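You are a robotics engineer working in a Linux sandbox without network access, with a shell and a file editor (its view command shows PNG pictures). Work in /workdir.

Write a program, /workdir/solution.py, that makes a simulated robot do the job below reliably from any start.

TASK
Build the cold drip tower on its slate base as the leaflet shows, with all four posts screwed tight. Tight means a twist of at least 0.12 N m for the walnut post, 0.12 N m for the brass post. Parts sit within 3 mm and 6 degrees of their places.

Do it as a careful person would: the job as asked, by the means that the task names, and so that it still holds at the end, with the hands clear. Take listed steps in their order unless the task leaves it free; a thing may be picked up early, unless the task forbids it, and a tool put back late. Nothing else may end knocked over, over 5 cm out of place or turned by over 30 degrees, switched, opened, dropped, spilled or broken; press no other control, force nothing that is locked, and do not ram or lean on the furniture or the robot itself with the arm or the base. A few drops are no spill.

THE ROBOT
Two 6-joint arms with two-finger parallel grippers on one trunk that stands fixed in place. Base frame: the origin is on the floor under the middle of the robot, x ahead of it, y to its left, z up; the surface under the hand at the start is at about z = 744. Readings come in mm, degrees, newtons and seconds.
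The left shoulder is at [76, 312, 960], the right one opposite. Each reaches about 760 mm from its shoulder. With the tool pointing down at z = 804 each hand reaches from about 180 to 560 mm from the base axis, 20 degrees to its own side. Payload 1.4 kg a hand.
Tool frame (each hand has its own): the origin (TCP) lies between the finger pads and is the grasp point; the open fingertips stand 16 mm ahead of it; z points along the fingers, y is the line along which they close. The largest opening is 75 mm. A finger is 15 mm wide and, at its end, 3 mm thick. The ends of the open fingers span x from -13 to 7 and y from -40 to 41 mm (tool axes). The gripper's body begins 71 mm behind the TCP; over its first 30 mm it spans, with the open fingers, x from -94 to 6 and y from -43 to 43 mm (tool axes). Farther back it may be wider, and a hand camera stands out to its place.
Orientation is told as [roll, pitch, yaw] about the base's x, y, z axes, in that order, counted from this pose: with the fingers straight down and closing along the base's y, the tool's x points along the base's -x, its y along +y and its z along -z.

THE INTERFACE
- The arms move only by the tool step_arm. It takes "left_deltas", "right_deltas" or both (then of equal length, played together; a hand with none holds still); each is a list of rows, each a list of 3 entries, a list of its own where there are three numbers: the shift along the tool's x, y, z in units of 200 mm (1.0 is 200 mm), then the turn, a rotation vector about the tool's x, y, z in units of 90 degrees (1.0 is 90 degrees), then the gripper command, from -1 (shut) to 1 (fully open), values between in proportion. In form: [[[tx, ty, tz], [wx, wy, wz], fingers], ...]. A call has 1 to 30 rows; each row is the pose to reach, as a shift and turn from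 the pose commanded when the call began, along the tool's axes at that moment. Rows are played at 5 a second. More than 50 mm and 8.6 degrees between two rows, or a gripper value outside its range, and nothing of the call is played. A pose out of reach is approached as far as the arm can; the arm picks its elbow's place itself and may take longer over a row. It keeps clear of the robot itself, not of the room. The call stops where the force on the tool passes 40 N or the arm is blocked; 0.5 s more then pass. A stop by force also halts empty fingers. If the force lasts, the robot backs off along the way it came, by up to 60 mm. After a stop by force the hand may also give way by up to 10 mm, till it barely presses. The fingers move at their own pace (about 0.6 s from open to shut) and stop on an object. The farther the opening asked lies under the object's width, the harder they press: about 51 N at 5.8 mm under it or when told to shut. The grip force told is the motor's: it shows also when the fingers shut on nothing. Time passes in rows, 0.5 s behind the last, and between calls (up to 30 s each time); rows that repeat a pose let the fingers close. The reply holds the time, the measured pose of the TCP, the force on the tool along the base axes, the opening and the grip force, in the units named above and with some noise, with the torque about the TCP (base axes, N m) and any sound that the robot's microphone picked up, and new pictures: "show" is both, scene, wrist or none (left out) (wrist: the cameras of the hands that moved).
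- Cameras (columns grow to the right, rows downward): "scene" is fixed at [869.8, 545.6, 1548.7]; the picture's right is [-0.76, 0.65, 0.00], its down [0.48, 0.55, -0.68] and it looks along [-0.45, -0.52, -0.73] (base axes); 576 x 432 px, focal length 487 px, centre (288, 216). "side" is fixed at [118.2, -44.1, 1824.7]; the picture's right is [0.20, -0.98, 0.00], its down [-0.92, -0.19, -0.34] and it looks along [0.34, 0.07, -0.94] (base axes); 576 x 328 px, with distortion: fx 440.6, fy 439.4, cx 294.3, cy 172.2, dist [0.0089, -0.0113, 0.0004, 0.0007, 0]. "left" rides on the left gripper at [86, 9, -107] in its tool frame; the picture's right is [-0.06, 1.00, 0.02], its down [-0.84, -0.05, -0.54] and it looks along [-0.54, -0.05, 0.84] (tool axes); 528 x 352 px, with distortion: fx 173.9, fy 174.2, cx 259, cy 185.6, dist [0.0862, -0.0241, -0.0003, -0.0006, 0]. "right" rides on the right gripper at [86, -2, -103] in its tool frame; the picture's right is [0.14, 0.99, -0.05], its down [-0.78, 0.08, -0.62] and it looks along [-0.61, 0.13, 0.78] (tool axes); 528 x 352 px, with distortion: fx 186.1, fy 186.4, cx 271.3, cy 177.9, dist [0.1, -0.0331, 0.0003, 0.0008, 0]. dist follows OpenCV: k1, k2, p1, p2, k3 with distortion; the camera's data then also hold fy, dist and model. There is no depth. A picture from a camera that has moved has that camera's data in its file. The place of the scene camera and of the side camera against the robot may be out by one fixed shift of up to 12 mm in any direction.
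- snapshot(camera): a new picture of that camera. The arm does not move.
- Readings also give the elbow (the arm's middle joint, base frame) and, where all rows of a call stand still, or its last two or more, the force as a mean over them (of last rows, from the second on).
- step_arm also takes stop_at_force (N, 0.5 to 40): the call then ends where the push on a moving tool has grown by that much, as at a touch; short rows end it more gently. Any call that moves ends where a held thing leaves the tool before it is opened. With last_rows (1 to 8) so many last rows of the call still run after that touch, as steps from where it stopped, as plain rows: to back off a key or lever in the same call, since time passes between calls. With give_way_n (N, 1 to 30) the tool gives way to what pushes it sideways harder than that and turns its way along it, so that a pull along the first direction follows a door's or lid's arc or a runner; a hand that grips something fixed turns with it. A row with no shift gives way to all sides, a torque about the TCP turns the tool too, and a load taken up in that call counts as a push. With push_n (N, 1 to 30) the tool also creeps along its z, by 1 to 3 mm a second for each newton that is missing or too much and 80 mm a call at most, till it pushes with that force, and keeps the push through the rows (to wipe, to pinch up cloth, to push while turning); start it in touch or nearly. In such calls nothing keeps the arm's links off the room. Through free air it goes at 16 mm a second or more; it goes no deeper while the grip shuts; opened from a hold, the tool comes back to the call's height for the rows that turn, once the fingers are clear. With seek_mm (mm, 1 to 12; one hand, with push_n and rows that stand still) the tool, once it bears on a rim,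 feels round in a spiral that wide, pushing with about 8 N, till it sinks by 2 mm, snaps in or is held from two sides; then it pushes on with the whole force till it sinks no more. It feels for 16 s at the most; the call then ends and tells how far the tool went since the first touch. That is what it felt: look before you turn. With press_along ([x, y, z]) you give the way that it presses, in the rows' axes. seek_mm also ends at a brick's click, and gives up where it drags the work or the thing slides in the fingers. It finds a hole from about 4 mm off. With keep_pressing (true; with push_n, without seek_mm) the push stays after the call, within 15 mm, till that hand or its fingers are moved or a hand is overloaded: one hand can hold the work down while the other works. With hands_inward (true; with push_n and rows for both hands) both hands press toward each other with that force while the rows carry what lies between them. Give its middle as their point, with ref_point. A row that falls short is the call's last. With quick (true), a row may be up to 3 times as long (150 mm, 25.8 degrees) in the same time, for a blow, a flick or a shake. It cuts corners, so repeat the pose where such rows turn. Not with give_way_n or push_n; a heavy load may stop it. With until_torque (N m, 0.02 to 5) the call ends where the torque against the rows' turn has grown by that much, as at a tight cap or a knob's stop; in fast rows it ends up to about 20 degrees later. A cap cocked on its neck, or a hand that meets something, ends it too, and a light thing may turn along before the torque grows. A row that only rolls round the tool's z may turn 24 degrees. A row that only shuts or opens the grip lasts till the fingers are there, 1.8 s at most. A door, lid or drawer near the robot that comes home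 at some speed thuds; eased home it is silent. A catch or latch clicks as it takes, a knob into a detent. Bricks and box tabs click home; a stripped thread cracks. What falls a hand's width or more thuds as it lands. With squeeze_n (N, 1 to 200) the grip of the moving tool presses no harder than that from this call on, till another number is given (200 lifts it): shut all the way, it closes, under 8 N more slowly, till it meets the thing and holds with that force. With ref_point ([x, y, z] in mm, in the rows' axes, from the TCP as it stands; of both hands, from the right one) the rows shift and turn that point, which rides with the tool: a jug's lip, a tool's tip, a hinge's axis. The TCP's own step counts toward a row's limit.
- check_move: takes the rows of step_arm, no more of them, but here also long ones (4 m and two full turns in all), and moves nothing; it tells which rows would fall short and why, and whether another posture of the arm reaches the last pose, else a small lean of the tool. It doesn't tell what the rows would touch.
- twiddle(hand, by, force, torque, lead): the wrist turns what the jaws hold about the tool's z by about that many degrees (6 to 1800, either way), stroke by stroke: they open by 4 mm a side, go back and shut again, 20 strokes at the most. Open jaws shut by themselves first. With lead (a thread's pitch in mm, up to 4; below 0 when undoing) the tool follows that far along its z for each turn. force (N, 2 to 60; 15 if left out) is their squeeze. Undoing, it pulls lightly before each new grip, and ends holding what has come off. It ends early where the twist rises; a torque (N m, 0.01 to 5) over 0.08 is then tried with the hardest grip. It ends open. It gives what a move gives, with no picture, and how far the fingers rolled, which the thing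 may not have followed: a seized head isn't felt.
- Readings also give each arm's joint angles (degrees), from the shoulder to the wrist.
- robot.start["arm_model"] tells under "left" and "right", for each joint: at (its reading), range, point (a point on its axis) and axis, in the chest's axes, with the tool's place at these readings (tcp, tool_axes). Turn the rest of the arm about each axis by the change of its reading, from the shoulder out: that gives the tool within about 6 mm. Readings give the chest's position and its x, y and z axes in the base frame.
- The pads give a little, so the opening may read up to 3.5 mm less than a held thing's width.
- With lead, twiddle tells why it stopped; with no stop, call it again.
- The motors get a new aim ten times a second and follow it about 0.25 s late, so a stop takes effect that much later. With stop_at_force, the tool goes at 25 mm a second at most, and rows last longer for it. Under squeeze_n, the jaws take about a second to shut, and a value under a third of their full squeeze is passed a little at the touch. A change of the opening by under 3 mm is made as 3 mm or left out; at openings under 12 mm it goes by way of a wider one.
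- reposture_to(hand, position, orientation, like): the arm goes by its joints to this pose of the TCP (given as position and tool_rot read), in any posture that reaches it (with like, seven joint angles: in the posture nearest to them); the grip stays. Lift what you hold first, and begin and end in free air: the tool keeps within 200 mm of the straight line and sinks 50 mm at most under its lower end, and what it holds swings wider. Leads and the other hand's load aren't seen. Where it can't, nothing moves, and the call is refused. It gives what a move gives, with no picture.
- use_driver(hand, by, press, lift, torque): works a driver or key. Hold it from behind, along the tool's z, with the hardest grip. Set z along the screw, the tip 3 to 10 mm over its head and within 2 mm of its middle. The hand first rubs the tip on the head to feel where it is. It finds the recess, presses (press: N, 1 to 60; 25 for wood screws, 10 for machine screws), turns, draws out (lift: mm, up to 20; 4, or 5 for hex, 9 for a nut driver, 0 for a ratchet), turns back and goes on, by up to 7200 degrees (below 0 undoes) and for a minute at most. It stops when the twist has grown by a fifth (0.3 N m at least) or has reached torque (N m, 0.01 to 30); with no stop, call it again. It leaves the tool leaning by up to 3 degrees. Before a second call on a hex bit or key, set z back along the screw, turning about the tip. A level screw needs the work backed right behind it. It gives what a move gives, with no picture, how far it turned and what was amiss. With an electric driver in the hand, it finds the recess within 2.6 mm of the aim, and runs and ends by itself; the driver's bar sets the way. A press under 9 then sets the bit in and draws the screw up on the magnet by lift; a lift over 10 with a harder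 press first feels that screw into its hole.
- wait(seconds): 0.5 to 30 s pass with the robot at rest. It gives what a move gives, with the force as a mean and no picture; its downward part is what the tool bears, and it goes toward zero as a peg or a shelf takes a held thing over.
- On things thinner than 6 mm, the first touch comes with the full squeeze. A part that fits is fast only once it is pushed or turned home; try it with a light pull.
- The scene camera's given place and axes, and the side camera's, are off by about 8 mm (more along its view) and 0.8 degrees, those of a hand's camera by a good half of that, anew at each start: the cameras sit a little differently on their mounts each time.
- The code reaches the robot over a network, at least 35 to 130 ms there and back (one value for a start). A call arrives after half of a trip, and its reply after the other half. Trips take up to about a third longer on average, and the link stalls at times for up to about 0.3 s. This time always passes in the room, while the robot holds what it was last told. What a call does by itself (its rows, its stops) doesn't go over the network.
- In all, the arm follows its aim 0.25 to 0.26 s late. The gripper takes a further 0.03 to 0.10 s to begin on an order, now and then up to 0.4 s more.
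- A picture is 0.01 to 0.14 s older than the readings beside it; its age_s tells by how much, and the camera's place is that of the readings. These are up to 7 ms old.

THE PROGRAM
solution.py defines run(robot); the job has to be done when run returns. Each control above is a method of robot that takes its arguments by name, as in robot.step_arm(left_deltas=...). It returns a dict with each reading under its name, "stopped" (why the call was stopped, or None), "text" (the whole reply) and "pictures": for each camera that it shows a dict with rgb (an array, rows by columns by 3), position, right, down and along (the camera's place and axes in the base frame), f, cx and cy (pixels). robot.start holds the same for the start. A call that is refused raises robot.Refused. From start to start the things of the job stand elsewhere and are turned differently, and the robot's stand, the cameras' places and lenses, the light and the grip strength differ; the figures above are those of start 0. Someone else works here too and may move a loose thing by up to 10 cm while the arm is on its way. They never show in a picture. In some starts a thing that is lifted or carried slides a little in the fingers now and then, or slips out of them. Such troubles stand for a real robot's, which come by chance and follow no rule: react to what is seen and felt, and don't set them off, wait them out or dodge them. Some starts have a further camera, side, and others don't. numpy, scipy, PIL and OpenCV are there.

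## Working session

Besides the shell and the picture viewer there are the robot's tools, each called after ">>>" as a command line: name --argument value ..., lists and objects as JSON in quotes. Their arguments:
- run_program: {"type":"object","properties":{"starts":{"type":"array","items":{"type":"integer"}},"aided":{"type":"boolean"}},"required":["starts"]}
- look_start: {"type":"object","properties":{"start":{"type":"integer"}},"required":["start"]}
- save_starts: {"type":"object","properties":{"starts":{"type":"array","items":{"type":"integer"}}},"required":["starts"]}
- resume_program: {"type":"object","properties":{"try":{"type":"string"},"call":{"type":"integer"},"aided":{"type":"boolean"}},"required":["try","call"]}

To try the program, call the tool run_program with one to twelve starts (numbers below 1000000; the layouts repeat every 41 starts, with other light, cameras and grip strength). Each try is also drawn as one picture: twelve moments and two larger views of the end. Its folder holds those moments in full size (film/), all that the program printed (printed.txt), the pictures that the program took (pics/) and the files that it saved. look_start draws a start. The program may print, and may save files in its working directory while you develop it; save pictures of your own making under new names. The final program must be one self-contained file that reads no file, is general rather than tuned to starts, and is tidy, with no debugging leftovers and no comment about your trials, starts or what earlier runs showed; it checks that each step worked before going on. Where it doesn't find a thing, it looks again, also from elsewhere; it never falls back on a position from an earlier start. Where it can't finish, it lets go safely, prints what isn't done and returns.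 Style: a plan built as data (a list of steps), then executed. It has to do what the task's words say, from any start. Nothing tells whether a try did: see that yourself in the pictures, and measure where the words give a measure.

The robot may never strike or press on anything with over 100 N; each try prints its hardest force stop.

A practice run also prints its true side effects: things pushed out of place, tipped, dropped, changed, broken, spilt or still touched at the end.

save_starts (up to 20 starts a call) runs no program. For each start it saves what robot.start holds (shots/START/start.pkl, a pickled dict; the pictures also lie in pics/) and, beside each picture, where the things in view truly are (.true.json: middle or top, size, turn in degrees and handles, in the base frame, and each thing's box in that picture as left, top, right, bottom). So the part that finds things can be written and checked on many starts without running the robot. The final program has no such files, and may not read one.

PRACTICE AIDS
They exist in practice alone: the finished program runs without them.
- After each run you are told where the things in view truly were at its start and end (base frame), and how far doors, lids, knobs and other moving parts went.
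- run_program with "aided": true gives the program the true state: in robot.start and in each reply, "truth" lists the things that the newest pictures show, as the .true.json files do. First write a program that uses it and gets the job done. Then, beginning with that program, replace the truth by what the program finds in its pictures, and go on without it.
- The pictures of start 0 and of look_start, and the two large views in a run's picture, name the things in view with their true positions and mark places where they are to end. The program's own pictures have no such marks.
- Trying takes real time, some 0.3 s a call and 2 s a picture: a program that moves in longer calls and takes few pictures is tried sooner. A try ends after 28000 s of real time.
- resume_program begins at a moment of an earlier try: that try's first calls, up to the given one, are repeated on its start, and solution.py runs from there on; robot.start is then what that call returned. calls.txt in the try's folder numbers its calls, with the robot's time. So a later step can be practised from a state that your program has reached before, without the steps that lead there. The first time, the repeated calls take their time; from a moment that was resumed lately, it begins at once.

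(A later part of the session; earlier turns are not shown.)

View /workdir/tmp/a.png

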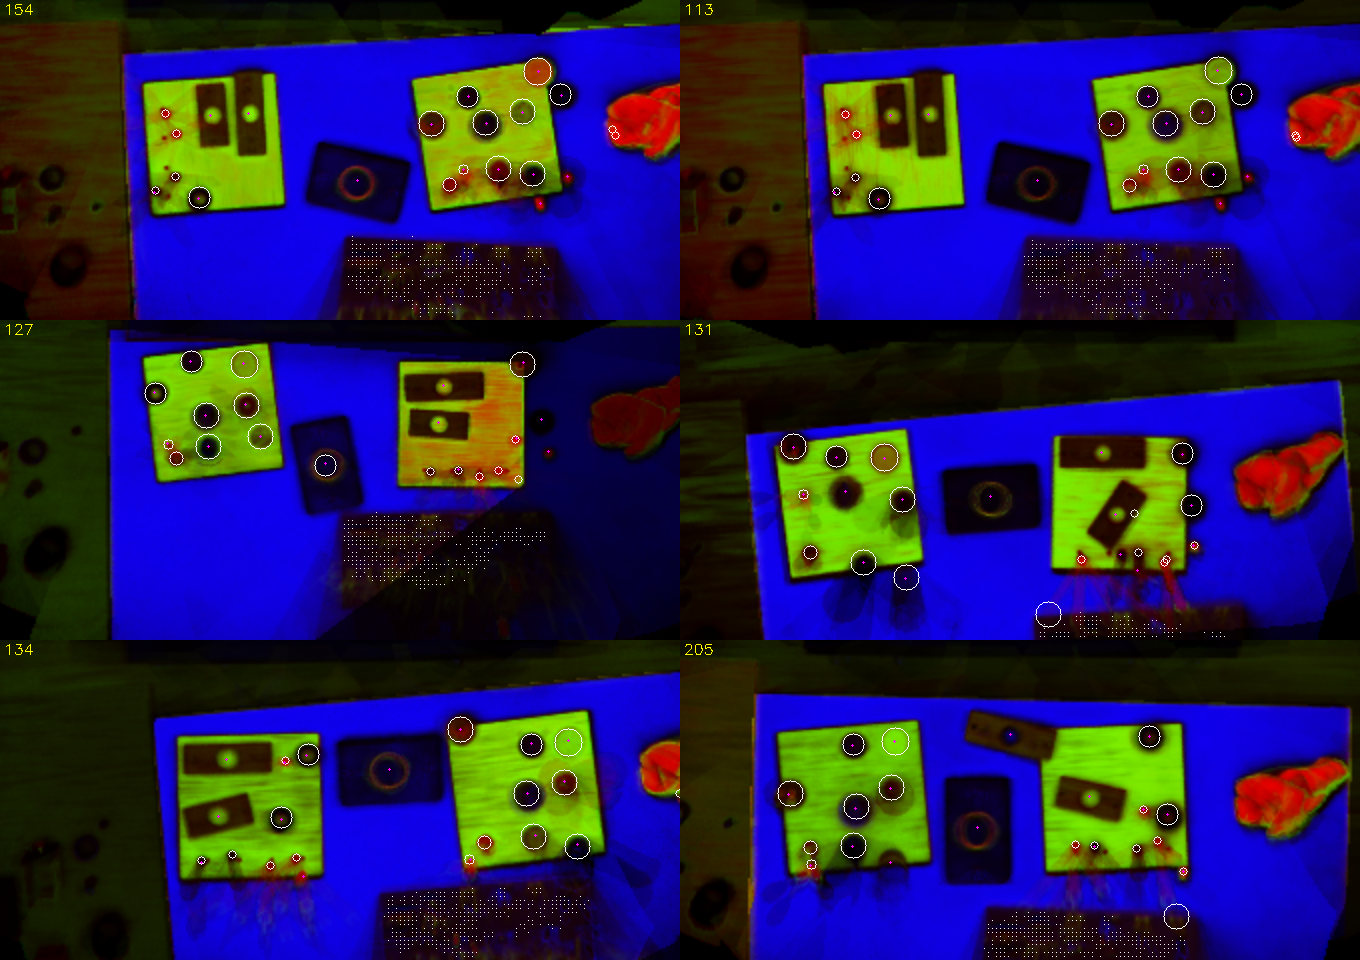

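```bash
cd /workdir; wc src/*; cat src/d_finding.py
```

```text
   202    900   6803 src/a_geometry.py
   326   2199  17512 src/b_shapes.py
   594   3366  30512 src/c_vision.py
   411   2597  22410 src/d_finding.py
   188   1117  10139 src/e_motion.py
   298   1998  17216 src/f_planning.py
    37    259   2088 src/g_plan.py
   178    954   8907 src/h_looking.py
   399   1941  19302 src/i_building.py
  2633  15331 134889 total
# ----------------------------------------------------------------- finding

CELL = 4.0
AREA_LOW, AREA_HIGH = np.array([120.0, -680.0]), np.array([760.0, 680.0])
AREA = np.stack(np.meshgrid(*map(np.arange, AREA_LOW, AREA_HIGH, (CELL, CELL)), indexing="ij"), axis=-1)
DIRECTIONS = 12
LEAST_SCORE, SURE_SCORE = 0.2, 0.38
FOUND_SPREAD = (2, 2, 2, 3, 3, 2)


def at_height(spots, z):
    return np.concatenate([spots, np.full(spots.shape[:-1] + (1,), z)], axis=-1)


def on_map(raster, points):
    index = np.clip(np.rint((points[..., :2] - AREA_LOW) / CELL), 0, np.array(raster.shape) - 1).astype(int)
    return raster[index[..., 0], index[..., 1]]


def in_batches(function, rows):
    return np.concatenate([function(batch) for batch in np.array_split(rows, len(rows) // 1500 + 1)])


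def tint(rgb):
    level = np.log(np.maximum(rgb, 0) + 8)
    return np.stack([level.mean(axis=-1), level[..., 0] - level[..., 1], level[..., 1] - level[..., 2]], axis=-1)


def table_grey(views, height):
    """The tint of the bare table in one camera's views."""
    spots = at_height(AREA[30:-20:3, 50:-40:3], height)
    tints = []
    for view in views:
        pixels, seen = view.sees(spots)
        tints.append(tint(view.lookup(view.smooth, pixels[seen])))
    tints = np.concatenate(tints)
    warmth = tints[:, 1] + tints[:, 2]
    cool = tints[warmth < np.percentile(warmth, 15) + 0.12]
    return np.r_[np.percentile(cool[:, 0], 60), np.median(cool[:, 1:], axis=0)]


def triangulate(matches):
    points = []
    for first, second, a, b in matches:
        a, b, line = rotated(first.pose, a), rotated(second.pose, b), second.eye - first.eye
        normal = np.cross(a, b)
        depth = np.sum(np.cross(line, b) * normal, axis=1) / norm(normal) ** 2
        good = (norm(normal) > 0.25) & (np.abs(unit(normal) @ line) < 2) & (depth > 150)
        points.append((first.eye + a * depth[:, None])[good])
    return np.concatenate(points)


def edge_maps(view):
    """The edges' strength and direction, and at half size their spread-out strength for each direction."""
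    image = cv2.GaussianBlur(view.smooth, (0, 0), 0.6)
    dx, dy = cv2.Sobel(image, -1, 1, 0) / 8, cv2.Sobel(image, -1, 0, 1) / 8
    xx, xy, yy = (dx * dx).sum(axis=2), (dx * dy).sum(axis=2), (dy * dy).sum(axis=2)
    size, angle = np.sqrt(xx + yy), np.arctan2(2 * xy, xx - yy) / 2
    strength = size ** 2 / (size ** 2 + 8) * np.sqrt(size / (cv2.dilate(size, np.ones((7, 7), np.uint8)) + 1e-6))
    disc = cv2.getStructuringElement(cv2.MORPH_ELLIPSE, (5, 5))
    spread = [cv2.dilate(strength * cv2.pow(np.cos(angle - np.float32(k * np.pi / DIRECTIONS)), 10), disc)[::2, ::2]
              for k in range(DIRECTIONS)]
    return np.float16(np.dstack([strength, angle])), np.uint8(255 * np.array(spread))


class Finder:
    """Searches a set of views for parts, by their colours and outlines."""

    SAMPLES = 48

    def __init__(self, world, views):
        self.world, self.views = world, views
        self.maps = {view: edge_maps(view) for view in views}
        self.rasters, self.outlines = {}, {}
        self.random = np.random.default_rng(0)
        for view in views:
            world.aim(view)

    @staticmethod
    def nearness(view, points):
        return 1 / (1 + (norm(points - view.eye) / (view.focus[0] + 200)) ** 6)

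    def raster(self, colour, height):
        """For each cell of the table's area, how well the views agree on this colour at this height."""
        level = round(height / CELL)
        if (colour, level) not in self.rasters:
            spots = at_height(AREA, level * CELL).reshape(-1, 3)
            spread, *shades = np.array(COLOURS[colour], np.float32)
            votes, total = np.zeros((2, len(spots)), np.float32)
            for view in self.views:
                weights = self.nearness(view, spots)
                cells = np.flatnonzero(weights > 0.08)
                pixels, seen = view.sees(spots[cells])
                cells, tints = cells[seen], tint(view.lookup(view.smooth, pixels[seen])) - self.world.greys[view.hand]
                misses = [np.square((tints - shade) / spread).sum(axis=1) for shade in shades]
                votes[cells] += weights[cells] * np.exp(-0.2 * np.min(misses, axis=0))
                total[cells] += weights[cells]
            self.rasters[colour, level] = np.float16(votes / (total + 0.1)).reshape(AREA.shape[:2])
        return self.rasters[colour, level]

    def colour_scores(self, shape, poses):
        scores = np.ones(len(poses))
        for colour, spots in shape.paint:
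            points = placed(poses, spots * self.world.scale)
            levels, found = np.rint(points[..., 2] / CELL), np.zeros(points.shape[:2])
            for level in np.unique(levels):
                found[levels == level] = on_map(self.raster(colour, level * CELL), points[levels == level])
            scores *= found.mean(axis=1) ** (1 / len(shape.paint))
        return scores

    def ground_scores(self, middles, radius):
        """How plainly the table, a board or the base shows around each place, as it does around a part."""
        world = self.world
        if world.top is None:
            return np.ones(len(middles))
        ground = np.maximum(self.raster("table", world.table), self.raster("board", world.table + BOARD.height))
        circles = middles[:, None, :2] + turn(EZ, np.arange(0, 360, 20))[:, :2, 0] * (radius + 12)
        shown = np.where(norm(circles - world.base.pose[:2, 3]) < 90, 0.5, on_map(ground, circles))
        return np.minimum(shown.mean(axis=1) / 0.45, 1) ** 2

    def _outline(self, shape, way):
        """An even choice of a shape's edge points and tangents, as seen from one direction."""
        if (shape, way) not in self.outlines:
            eye = unit(np.array(way, float)) * 320
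            samples, seen = shape.outline(eye[None])
            point, tangent, first, second = np.moveaxis(samples[seen], 1, 0)
            across = np.cross(tangent, unit(eye - point))
            border = np.sum(across * first, axis=1) * np.sum(across * second, axis=1) > 0
            share = np.cumsum(norm(across) * np.where(border, 1, 0.4))
            chosen = np.searchsorted(share, (np.arange(self.SAMPLES) + 0.5) / self.SAMPLES * share[-1])
            self.outlines[shape, way] = np.r_[point[chosen], (point + 0.5 * tangent)[chosen]]
        return self.outlines[shape, way]

    def _strengths(self, view, pixels, across, spread):
        sharp, wide = self.maps[view]
        if spread:
            column, row = np.moveaxis(np.rint(pixels / 2).astype(int), -1, 0)
            return wide[np.rint(across * DIRECTIONS / 180).astype(int) % DIRECTIONS, row, column] / 255
        found = view.lookup(sharp, pixels)
        return found[..., 0] * np.cos(found[..., 1] - across * RAD) ** 10

    def edge_scores(self, shape, poses, spread):
        votes, total = np.zeros((2, len(poses)))
        middles = placed(poses, EZ * shape.height / 2)
        for view in self.views:
            weights = self.nearness(view, middles)
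            near = np.flatnonzero((weights > 0.12) & view.project(middles)[1])
            if len(near) == 0:
                continue
            eyes = np.einsum("nij,ni->nj", poses[near, :3, :3], view.eye - poses[near, :3, 3])
            ways = np.rint(unit(eyes) * 7).astype(int)
            _, first, index = np.unique(ways @ (400, 20, 1), return_index=True, return_inverse=True)
            outlines = np.array([self._outline(shape, tuple(way)) for way in ways[first].tolist()])
            pixels, seen = view.sees(placed(poses[near], outlines[index] * self.world.scale))
            seen, across = seen[:, :self.SAMPLES], heading(pixels[:, self.SAMPLES:] - pixels[:, :self.SAMPLES]) + 90
            strengths = self._strengths(view, pixels[:, :self.SAMPLES] * seen[..., None], across, spread)
            votes[near] += weights[near] * np.mean(strengths * seen, axis=1)
            total[near] += weights[near] * seen.mean(axis=1)
        return votes / (total + 0.15)

    def _climb(self, shape, poses, freedom):
        """Improve each pose by ever smaller random twists about the part's middle."""
        middle = shift(EZ * shape.height * self.world.scale / 2)
        rests, count = poses[:, 2, :3], len(poses)
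        for size, spread in ((1, 1), (1, 1), (0.6, 1), (0.6, 0), (0.4, 0), (0.3, 0), (0.2, 0), (0.12, 0)):
            twists = self.random.normal(size=(count, 40, 6)) * freedom * size
            twists[:, 0] = 0
            tried = twisted((poses @ middle)[:, None], twists) @ inverse(middle)
            scores = self.edge_scores(shape, tried.reshape(-1, 4, 4), spread).reshape(count, -1)
            scores -= 0.05 * norm(tried[..., 2, :3] - rests[:, None])
            poses = tried[np.arange(count), scores.argmax(axis=1)]
        return poses, scores.max(axis=1)

    def _apart(self, shape, poses, others):
        """Which poses keep the part out of the other things."""
        scale = self.world.scale
        spots = np.concatenate([spots for _, spots in shape.paint] + [[EZ * shape.height / 2]])
        points, apart = placed(poses, spots * scale), np.ones(len(poses), bool)
        for thing in others:
            local = placed(inverse(self.world.pose_of(thing)), points) / scale
            extent = np.abs(thing.shape.edges[:, 0, :2]).max(axis=0)
            inside = (np.all(np.abs(local[..., :2]) < extent, axis=-1) & (norm(local[..., :2]) < thing.shape.radius)
                      & (local[..., 2] > -12) & (local[..., 2] < (thing.shape.height + 6 if thing.shape.round else 16)))
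            apart &= inside.mean(axis=1) < 0.25
        return apart

    def search(self, shape, attitude, levels, others, where=None):
        """The best (score, pose) pairs of a shape resting in this attitude on one of the levels."""
        lying = is_lying(attitude)
        turns = turn(EZ, np.arange(0, 360, 20) if lying else [0] if shape.round else np.arange(0, 180, 6))
        coarse = 1 if shape.round and shape.radius < 20 else 2
        spots = AREA[::coarse, ::coarse].reshape(-1, 2)
        if self.world.top is not None:
            spots = spots[on_map(self.world.top, spots) > -CELL]
        if self.world.clutter is not None:
            spots = spots[self.world.clutter.query(at_height(spots, self.world.table + 30))[0] > 36]
        if where is not None:
            spots = spots[norm(spots - where[:2]) < 170]
        poses, scores, most = np.zeros((0, 4, 4)), np.zeros(0), 15000 if len(turns) == 1 else 4000
        extent = shape.height / 2 if lying else shape.radius
        grounds = self.ground_scores(spots, extent)
        spots, grounds = spots[grounds > 0.25], grounds[grounds > 0.25]
        for level, turning in product(levels, turns):
            tried = shift(at_height(spots, level)) @ turning @ attitude
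            found = in_batches(lambda batch: self.colour_scores(shape, batch), tried) * grounds
            likely = np.flatnonzero(found > (scores[-1] if len(scores) == most else 0.2))
            likely = likely[in_batches(lambda batch: self._apart(shape, batch, others), tried[likely])]
            poses, scores = np.r_[poses, tried[likely]], np.r_[scores, found[likely]]
            order = np.argsort(-scores)[:most]
            poses, scores = poses[order], scores[order]
        if len(poses) == 0:
            return []
        poses = poses[scores > 0.5 * scores[0]]
        scores = in_batches(lambda batch: self.edge_scores(shape, batch, 1), poses) * np.sqrt(scores[:len(poses)])
        marks = placed(poses, np.array([(0, 0, 0), (0, 0, min(shape.height, 30))])).reshape(-1, 6)
        peaks = []
        while len(peaks) < 10 and scores.max() > 0:
            peaks.append(scores.argmax())
            scores[norm(marks - marks[peaks[-1]]) < 11] = 0
        tilt = min(6, 250 / shape.radius) * (lying or 20 < shape.radius < 100)
        freedom = (2.5, 2.5, 1.5, tilt, tilt, 6 * lying if shape.round else 2)
        poses, scores = self._climb(shape, poses[peaks], np.array(freedom))
        grounds = self.ground_scores(placed(poses, EZ * shape.height / 2), extent)
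        scores *= np.sqrt(self.colour_scores(shape, poses) * grounds) * self._apart(shape, poses, others)
        scores *= np.minimum(poses[:, 2, :3] @ attitude[2, :3] / 0.89, 1) ** 3
        return [(scores[k], poses[k]) for k in np.argsort(-scores)]

    def grope(self, thing, spread, axes):
        """Move a thing to where its outline fits best, within a wide spread about its believed pose."""
        carrier = self.world.carrier(thing, self.views[0].postures)
        transfer = twist_transfer(axes[:3, 3], np.zeros(3))
        for size, blurred in ((1, 1), (0.5, 1), (0.25, 1), (0.12, 0), (0.06, 0)):
            twists = np.r_[np.zeros((1, 6)), self.random.normal(size=(int(200 + 1500 * size), 6))] * spread * size
            tried = twisted(thing.pose, twists @ transfer.T)
            thing.pose = tried[self.edge_scores(thing.shape, carrier @ tried, blurred).argmax()]

    def find(self, shape, least_score, where=None):
        """The pose of the likeliest part of this shape that the world does not hold yet."""
        world = self.world
        others = [t for t in world.things if not t.holder and (t.shape is BOARD) == (shape is BOARD)]
        others += [t for t in world.phantoms if t.shape is shape]
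        levels = [world.table] + [world.table + BOARD.height * world.scale] * (shape is not BOARD)
        if where is not None and norm(where[:2] - world.base.pose[:2, 3]) < 150:
            levels += [world.pose_of(t)[2, 3] + 2 * t.shape.box[2] * world.scale
                       for t in others if not t.shape.round and (t.parent or t is world.base)]
        found = self.search(shape, np.eye(4), levels, others, where)
        if shape.slender and not (found and found[0][0] > SURE_SCORE):
            found += self.search(shape, lying_attitude(shape, world.scale), levels, others, where)
        score, pose = max(found, key=lambda pair: pair[0], default=(0, None))
        return pose if score > least_score else None

    def table_top(self):
        """Rasters of the distance to the table's edge, and to the nearest spot that is not bare table."""
        bare = (self.raster("table", self.world.table) > 0.4).astype(np.uint8)
        bare = cv2.morphologyEx(bare, cv2.MORPH_OPEN, np.ones((5, 5), np.uint8))
        patch = max(cv2.findContours(bare, cv2.RETR_EXTERNAL, cv2.CHAIN_APPROX_SIMPLE)[0], key=cv2.contourArea)
        corners = [(placed(t.pose, t.shape.edges[:, 0] * self.world.scale)[:, :2] - AREA_LOW)[:, ::-1] / CELL
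                   for t in self.world.things]
        hull = cv2.convexHull(np.concatenate([patch[:, 0]] + corners).astype(np.int32))
        top = cv2.fillConvexPoly(np.zeros_like(bare), hull, 1)
        inside, beyond, free = (CELL * cv2.distanceTransform(mask, cv2.DIST_L2, 3) for mask in (top, 1 - top, bare * top))
        return inside - beyond, free


def lying_attitude(shape, scale):
    return shift(EZ * 0.95 * shape.radius * scale) @ turn(EY, 90) @ shift(-EZ * shape.height * scale / 2)


def find_base(finder, rough_height):
    """Locate the base, and with it the table's height and the size of the parts."""
    world, found = finder.world, []
    for world.scale in (0.94, 1.0, 1.06):
        found += [(score, world.scale, pose)
                  for score, pose in finder.search(BASE, np.eye(4), rough_height + np.arange(-28, 5, 8), [])]
    score, world.scale, pose = max(found, key=lambda entry: entry[0], default=(0, 1.0, None))
    if score < SURE_SCORE:
        raise Failed("the slate base was not found")
    world.base = world.add(BASE, aligned(pose, EZ), (3, 3, 3, 0.05, 0.05, 2))
    Adjustment(world, finder.views).fit_edges([world.base], rounds=3)


def seat_on_supports(world, things):
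    """Tell the model that the parts which seem to stand flat on the table or a board do so."""
    adjustment, terms = Adjustment(world, []), []
    for thing in things:
        under = [t for t in world.things if t.shape is BOARD and t is not thing
                 and np.abs(placed(inverse(t.pose), thing.pose[:3, 3]))[:2].max() < BOARD.box[0] * world.scale]
        support, rise = (under[0], BOARD.height * world.scale) if under else (world.base, 0)
        miss = np.r_[support.pose[2, 3] + rise - thing.pose[2, 3], np.cross(thing.pose[:3, 2], EZ)[:2] / RAD]
        if abs(miss[0]) < 4 and lean(thing.pose) * RAD * thing.shape.radius < 2.5:
            links = np.zeros((3, len(adjustment.gone)))
            links[:, thing.slot] = np.eye(6)[2:5]
            links[0, support.slot.start + 2] = -1
            weights = np.diag(np.array([0.7, 0.1, 0.1]) ** -2)
            terms.append((links, weights, weights @ miss))
    adjustment.apply(adjustment.solve(terms))


def find_parts(finder, shapes, where=None):
    """Add those of the shapes to the world that the views show, the plainest first; near one place, only plain ones."""
    world, things, shapes = finder.world, [], sorted(shapes, key=lambda s: (s is SERVER, -s.radius * s.height))
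    for least_score in (SURE_SCORE, LEAST_SCORE) if where is None else (SURE_SCORE,):
        for shape in list(shapes):
            pose = finder.find(shape, least_score, where)
            if pose is not None:
                things.append(world.add(shape, pose, FOUND_SPREAD))
                shapes.remove(shape)
    Adjustment(world, finder.views).fit_edges(things)
    seat_on_supports(world, things)


def find_base_again(finder):
    """Locate the base after it has been shifted, with all that stands on it."""
    world, old = finder.world, finder.world.base.pose
    score, pose = (finder.search(BASE, np.eye(4), [world.table], [], old[:3, 3]) + [(0, None)])[0]
    if score < LEAST_SCORE:
        raise Failed("the slate base was not found")
    turned = (heading(pose[:, 0]) - heading(old[:, 0]) + 90) % 180 - 90
    world.base.pose = twisted(old, np.r_[(pose - old)[:2, 3], 0, 0, 0, turned])
    world.loosen(world.base.slot, 6 * LOOSE_DRIFT)
    Adjustment(world, finder.views).fit_edges([world.base], rounds=3)


def shown_shares(sightings, leniency=0.15):
    """For each thing that the views should show, how much of its expected outline they do show.

    The share exceeds that in the worst view by no more than the leniency.
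    """
    shares = {}
    for thing, found in sightings.items():
        weights, supports = np.array([s.trust.sum() for s in found]), np.array([s.support for s in found])
        if weights.sum() > 6:
            shares[thing] = np.min(supports[weights > 12] + leniency, initial=weights @ supports / weights.sum())
    return shares


def tell_ends(world, views, thing):
    """Turn a lying thing end for end if the views show it better that way."""
    fits = []
    for pose in (thing.pose, thing.pose @ shift(EZ * thing.shape.height * world.scale) @ turn(EX, 180)):
        earlier = Adjustment(world, views)
        world.reset(thing, pose, FOUND_SPREAD)
        fits.append((shown_shares(Adjustment(world, views).fit_edges([thing], rounds=3), 1).get(thing, 0), thing.pose))
        earlier.undo()
    world.reset(thing, max(fits, key=lambda fit: fit[0])[1], FOUND_SPREAD)
    Adjustment(world, views).fit_edges([thing])


def unsettle(world, views, thing):
    """Allow that a thing has slid in the fingers or in its seat, or has been pushed along the table."""
    if thing.holder or thing.seat:
        axes = shift(-thing.pose[:3, 3]) if thing.holder else np.eye(4)
        spread = np.array((6, 0.5, 6, 1, 10, 1) if thing.holder else (4, 4, 6, 6, 6, 2))
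        Finder(world, views).grope(thing, spread, axes)
        world.loosen(thing.slot, spread / 3, axes)
    else:
        world.loosen((world.base if thing.parent else thing).slot, 7 * LOOSE_DRIFT)


def track(world, views, things, wanted, least_share):
    """Fit the things to the views; returns the shown shares.

    Where wanted things are missed, the fit is tried with more doubt about the arms, then about those things.
    """
    world.drift(things, views[0].postures)
    steady = [t for t in things if not t.holder and not t.seat]
    adjustment = Adjustment(world, views)
    first = shown_shares(adjustment.fit_edges(things, steady))
    missed = [t for t in wanted if first.get(t, 1) < least_share + (0.25 if t.holder else 0.1)]
    if not missed:
        return first
    for doubt, moved in ((2.5, []), (0.5, missed)):
        adjustment.undo()
        for slot in world.quirk_slots.values():
            world.loosen(slot, doubt * QUIRK_SPREAD)
        for thing in moved:
            unsettle(world, views, thing)
        shares = shown_shares(Adjustment(world, views).fit_edges(things, [t for t in steady if t not in moved], rounds=3))
        if sum(shares.get(t, 0) - max(first[t] + 0.08, least_share) for t in missed) > 0:
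            return shares
    adjustment.undo()
    Adjustment(world, views).fit_edges([t for t in things if first.get(t, 1) >= least_share], steady)
    return first


def find_clutter(world, points):
    """Those feature points that crowd above the table and belong to no part, such as the leaflet's."""
    points = points[(points[:, 2] > world.table + 25) & (points[:, 0] > 200)]
    for thing in world.things:
        points = points[thing.shape.distance(placed(inverse(thing.pose), points) / world.scale) > 30]
    points = np.unique(np.rint(points / 8), axis=0) * 8
    return cKDTree(points[cKDTree(points).query_ball_point(points, 30, return_length=True) > 8])


def survey(world, views, shapes):
    """Calibrate arms and cameras on the first views, and find everything on the table."""
    for hand in SIDE:
        fit_mount(world, [view for view in views if view.hand == hand])
    matches = match_features(world, views)
    Adjustment(world, views).fit_features(matches)
    points = triangulate(matches)
    rough_height = np.percentile(points[(np.abs(points[:, :2] - (400, 0)) < (200, 420)).all(axis=1), 2], 20)
    for hand in SIDE:
        world.greys[hand] = table_grey([view for view in views if view.hand == hand], rough_height - BOARD.height)
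    finder = Finder(world, views)
    find_base(finder, rough_height)
    find_parts(finder, [BOARD, BOARD])
    world.top, world.bare = finder.table_top()
    find_parts(finder, shapes + [HOLDER])
    world.pegs = np.array([t.pose[:2, 3] for t in world.things if t.shape in (WALNUT_POST, BRASS_POST, FINIAL)])
    world.clutter = find_clutter(world, points)
```

```bash
cd /workdir; cat src/h_looking.py src/g_plan.py
```

```text
# ----------------------------------------------------------------- looking

# Places in free air from which the left hand surveys the table: x, y, z, azimuth and tilt.
LOOKOUTS = [(270, 440, 945, 0, 0), (400, 450, 940, -20, 5), (490, 400, 940, -60, 10), (480, 260, 940, 0, 20),
            (520, 330, 940, 60, 15), (370, 250, 940, 40, 0), (260, 250, 940, 0, -5), (260, 60, 940, -10, 0),
            (380, 60, 940, -70, 0), (470, 100, 940, 40, 10), (520, 60, 1000, -30, 45), (450, 150, 1080, -50, 40)]
REST = (260, 460, 1000, 30, 0)
LEAST_SHARE, GONE_SHARE = 0.5, 0.3
NEAR = 140.0


def lookout(hand, x, y, z, azimuth, tilt):
    return tool_pose((x, y * SIDE[hand], z), azimuth * SIDE[hand], tilt)


class Watcher:
    """Brings the hand cameras to where they see something, and keeps the world model true."""

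    def __init__(self, world, arms, planner):
        self.world, self.arms, self.planner = world, arms, planner
        self.least_share = LEAST_SHARE
        self.forgotten, self.doubted = [], []

    def route(self, hand, pose):
        return self.planner.route(hand, backward(self.world.stands[hand], pose))

    def go(self, hand, pose, make_way=True):
        """Travel to a pose; if there is no free way, the other arm makes way first."""
        corners = self.route(hand, pose) or self.route(hand, pose)
        if corners:
            self.arms.travel(hand, corners)
        elif make_way:
            self.go(OTHER[hand], lookout(OTHER[hand], *REST), make_way=False)
            self.go(hand, pose, make_way=False)
        else:
            raise Failed(f"no free way was found for the {hand} arm")

    def park(self, hand):
        rest = lookout(hand, *REST)
        if norm(twist_between(self.arms.tool(hand), rest)) > 45:
            self.go(hand, rest)
        if self.arms.openings[hand] < FULL_OPENING and hand in self.free_hands():
            self.arms.grip(hand, FULL_OPENING)

    def free_hands(self):
        return [hand for hand in SIDE if all(thing.holder != hand for thing in self.world.things)]

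    def middle(self, thing):
        return placed(self.world.pose_of(thing, self.arms.postures), EZ * thing.shape.height * self.world.scale / 2)

    def survey(self, shapes):
        views = []
        for hand in sorted(SIDE, key=lambda hand: -self.arms.tool(hand)[2, 3]):
            tool = self.arms.tool(hand)
            self.arms.glide(hand, raised(tool, max(0, 960 - tool[2, 3])), lookout(hand, *REST), step=30)
        for hand, place in product(SIDE, LOOKOUTS + [REST]):
            with suppress(Failed):
                self.arms.glide(hand, lookout(hand, *place), step=35)
            views.append(self.arms.look(hand))
        survey(self.world, views, shapes)
        self.world.covariance *= 4

    def watch(self, hand, target, eyes, steepness, lowest=75, other_way=()):
        """Bring a camera to see the target, clear of the other hand's way; returns whether that was possible."""
        other = OTHER[hand]
        joints = [self.arms.joints(other)] + [backward(self.world.stands[other], pose) for pose in other_way]
        other_arm = self.planner.balls_at(other, np.array(joints)).reshape(-1, 4)
        for _ in range(3):
            viewpoint = self.planner.viewpoint(hand, target, other_arm, eyes, steepness, lowest)
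            corners = viewpoint is not None and self.planner.route(hand, viewpoint)
            if corners:
                self.arms.travel(hand, corners)
                return True
        return False

    def observe(self, hands, wanted):
        """Take pictures and fit the wanted things and their neighbours; returns the shown shares."""
        things = [t for t in self.world.things if t in wanted
                  or norm((self.middle(t) - self.middle(wanted[0]))[:2]) < NEAR + t.shape.radius]
        return track(self.world, [self.arms.look(hand) for hand in hands], things, wanted, self.least_share)

    def expect(self, hands, wanted):
        """The same, but the wanted things have to be there; returns the least of their shares."""
        shares = self.observe(hands, wanted)
        for thing in wanted:
            if shares.get(thing, 1) < self.least_share - (0.15 if thing.holder or thing.parent else 0):
                raise Missed(thing)
        return min(shares.get(thing, 1) for thing in wanted)

    def examine(self, thing):
        """Look afresh at a thing that has been put on another, from two sides at once."""
        self.world.loosen(thing.slot, (1.5, 1.5, 2, 2, 2, 1))
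        hands = []
        for hand in self.free_hands():
            eyes = [(self.arms.tool(side) @ self.world.mounts[side])[:3, 3] for side in SIDE]
            if self.watch(hand, self.middle(thing), eyes, 20):
                hands.append(hand)
        self.expect(hands or self.free_hands(), [thing, thing.parent])

    def look_around(self, where):
        views, target = [], np.r_[where[:2], self.world.table + 30]
        for hand in self.free_hands():
            if where[1] * SIDE[hand] > -200 or len(self.free_hands()) == 1:
                for steepness in (75, 45, 60, 45):
                    if self.watch(hand, target, [view.eye for view in views], steepness, lowest=170):
                        views.append(self.arms.look(hand))
                self.park(hand)
        return views

    def look_everywhere(self):
        views = []
        for hand in self.free_hands():
            for place in LOOKOUTS + self.planner.random.uniform(-1, 1, (len(LOOKOUTS), 5)) * (30, 60, 10, 30, 5):
                joints = backward(self.world.stands[hand], lookout(hand, *place))
                if (self.planner.room(hand, joints) > 3
                        and self.planner.clearance(hand, joints, self.planner.tool_balls(hand)) > 1.5 * TRAVEL_GAP):
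                    self.go(hand, lookout(hand, *place))
                    views.append(self.arms.look(hand))
            self.park(hand)
        return views

    def forget(self, thing):
        """Take a thing out of the world; a place that has misled twice is passed over from then on."""
        self.world.things.remove(thing)
        ghost = Thing(thing.shape, self.world.pose_of(thing, self.arms.postures), thing.slot)
        if any(t.shape is ghost.shape and norm((t.pose - ghost.pose)[:3, 3]) < 12 for t in self.forgotten):
            self.world.phantoms.append(ghost)
        self.forgotten.append(ghost)

    def seek(self, shapes, where=None):
        """Look for parts around a place, or all over the table."""
        for hand in self.free_hands():
            self.park(hand)
        views = self.look_everywhere() if where is None else self.look_around(where)
        if views and shapes == [BASE]:
            find_base_again(Finder(self.world, views))
        elif views:
            standing = [t for t in self.world.things if not t.holder]
            Adjustment(self.world, views).fit_edges(standing, standing)
            find_parts(Finder(self.world, views), shapes, where)

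    def look_across(self, thing, hand):
        """See a lying thing from its side, which shows at which end its foot is."""
        where, axis, views = self.middle(thing), thing.pose[:3, 2], []
        self.park(OTHER[hand])
        for steepness in (85, 65, 45):
            if self.watch(hand, where, [where + axis], steepness, lowest=100):
                views.append(self.arms.look(hand))
        if views:
            tell_ends(self.world, sorted(views, key=lambda view: abs(unit(view.eye - where) @ axis))[:2], thing)

    def inspect(self, thing, hand, eyes, loose):
        """Whether a part is where it is believed to be; it and its loose neighbours are sought anew if not."""
        where, shares = self.middle(thing), {}
        for other in loose:
            self.world.loosen(other.slot, (0.7, 0.7, 0.3, 0.1, 0.1, 0.3))
        for looker, steepness in ((hand, 45), (hand, 70), (OTHER[hand], 45)):
            self.park(OTHER[looker])
            if self.watch(looker, where, eyes, steepness, lowest=100):
                shares = self.observe([looker], [thing])
                eyes = [self.arms.views[looker].eye]
            if shares.get(thing, 0) >= self.least_share:
                break
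        there = shares.get(thing, 0) >= self.least_share
        if there and is_lying(thing.pose) and not thing.seat:
            self.look_across(thing, looker)
        gone = [t for t in loose
                if (not there if t is thing else shares.get(t, 1) < GONE_SHARE and t not in self.doubted)]
        for other in gone:
            self.forget(other)
        if gone:
            known = list(self.world.things)
            self.seek([other.shape for other in gone], where)
            found = [t.shape for t in self.world.things if t not in known]
            kept = [t for t in gone if t is not thing and t.shape not in found]
            self.world.things += kept
            self.doubted += kept
        return there
# -------------------------------------------------------------------- plan

@dataclass(frozen=True)
class Step:
    """Put a part on earlier ones, at x and z in their frames; the other figures are those of a Seat."""
    name: str
    shape: Shape
    on: list
    x: float
    z: float
    entry: float
    clear: float = 0.0
    drop: float = 0.0
    snug: bool = False
    screwed: bool = False


PLAN = [
    Step("cork coaster", COASTER, ["base"], 0, BASE_TOP, 3.5, drop=4),
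    Step("first walnut post", WALNUT_POST, ["base"], WALNUT_X, BASE_TOP, 11, drop=4, screwed=True),
    Step("second walnut post", WALNUT_POST, ["base"], -WALNUT_X, BASE_TOP, 11, drop=4, screwed=True),
    Step("glass server", SERVER, ["cork coaster"], 0, COASTER.height, 0),
    Step("long deck", LONG_DECK, ["first walnut post", "second walnut post"], 0, WALNUT_TOP, 10.5),
    Step("first brass post", BRASS_POST, ["long deck"], BRASS_X, DECK_TOP, 11, drop=4, screwed=True),
    Step("second brass post", BRASS_POST, ["long deck"], -BRASS_X, DECK_TOP, 11, drop=4, screwed=True),
    Step("lower seat ring", RING, ["long deck"], 0, DECK_TOP - 7.8, 7.8, drop=5),
    Step("amber glass", AMBER_GLASS, ["lower seat ring"], 0, RING.height - 14, 14),
    Step("white filter", FILTER, ["amber glass"], 0, GLASS_FLOOR, AMBER_GLASS.height - GLASS_FLOOR, snug=True),
    Step("drip spreader", SPREADER, ["amber glass"], 0, AMBER_GLASS.height - 5.6, 5.6, drop=3),
    Step("short deck", SHORT_DECK, ["first brass post", "second brass post"], 0, BRASS_TOP, 23),
    Step("upper seat ring", RING, ["short deck"], 0, DECK_TOP - 7.8, 7.8, drop=5),
    Step("blue glass", BLUE_GLASS, ["upper seat ring"], 0, RING.height - 14, 14),
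    Step("drip nozzle", NOZZLE, ["blue glass"], 0, GLASS_FLOOR - 26, 26, BLUE_GLASS.height - GLASS_FLOOR + 26, drop=17),
    Step("walnut cover", COVER, ["blue glass"], 0, BLUE_GLASS.height - 6, 6),
    Step("first finial", FINIAL, ["first brass post"], 0, BRASS_TOP + DECK_TOP, 11, drop=3),
    Step("second finial", FINIAL, ["second brass post"], 0, BRASS_TOP + DECK_TOP, 11, drop=3),
]
```

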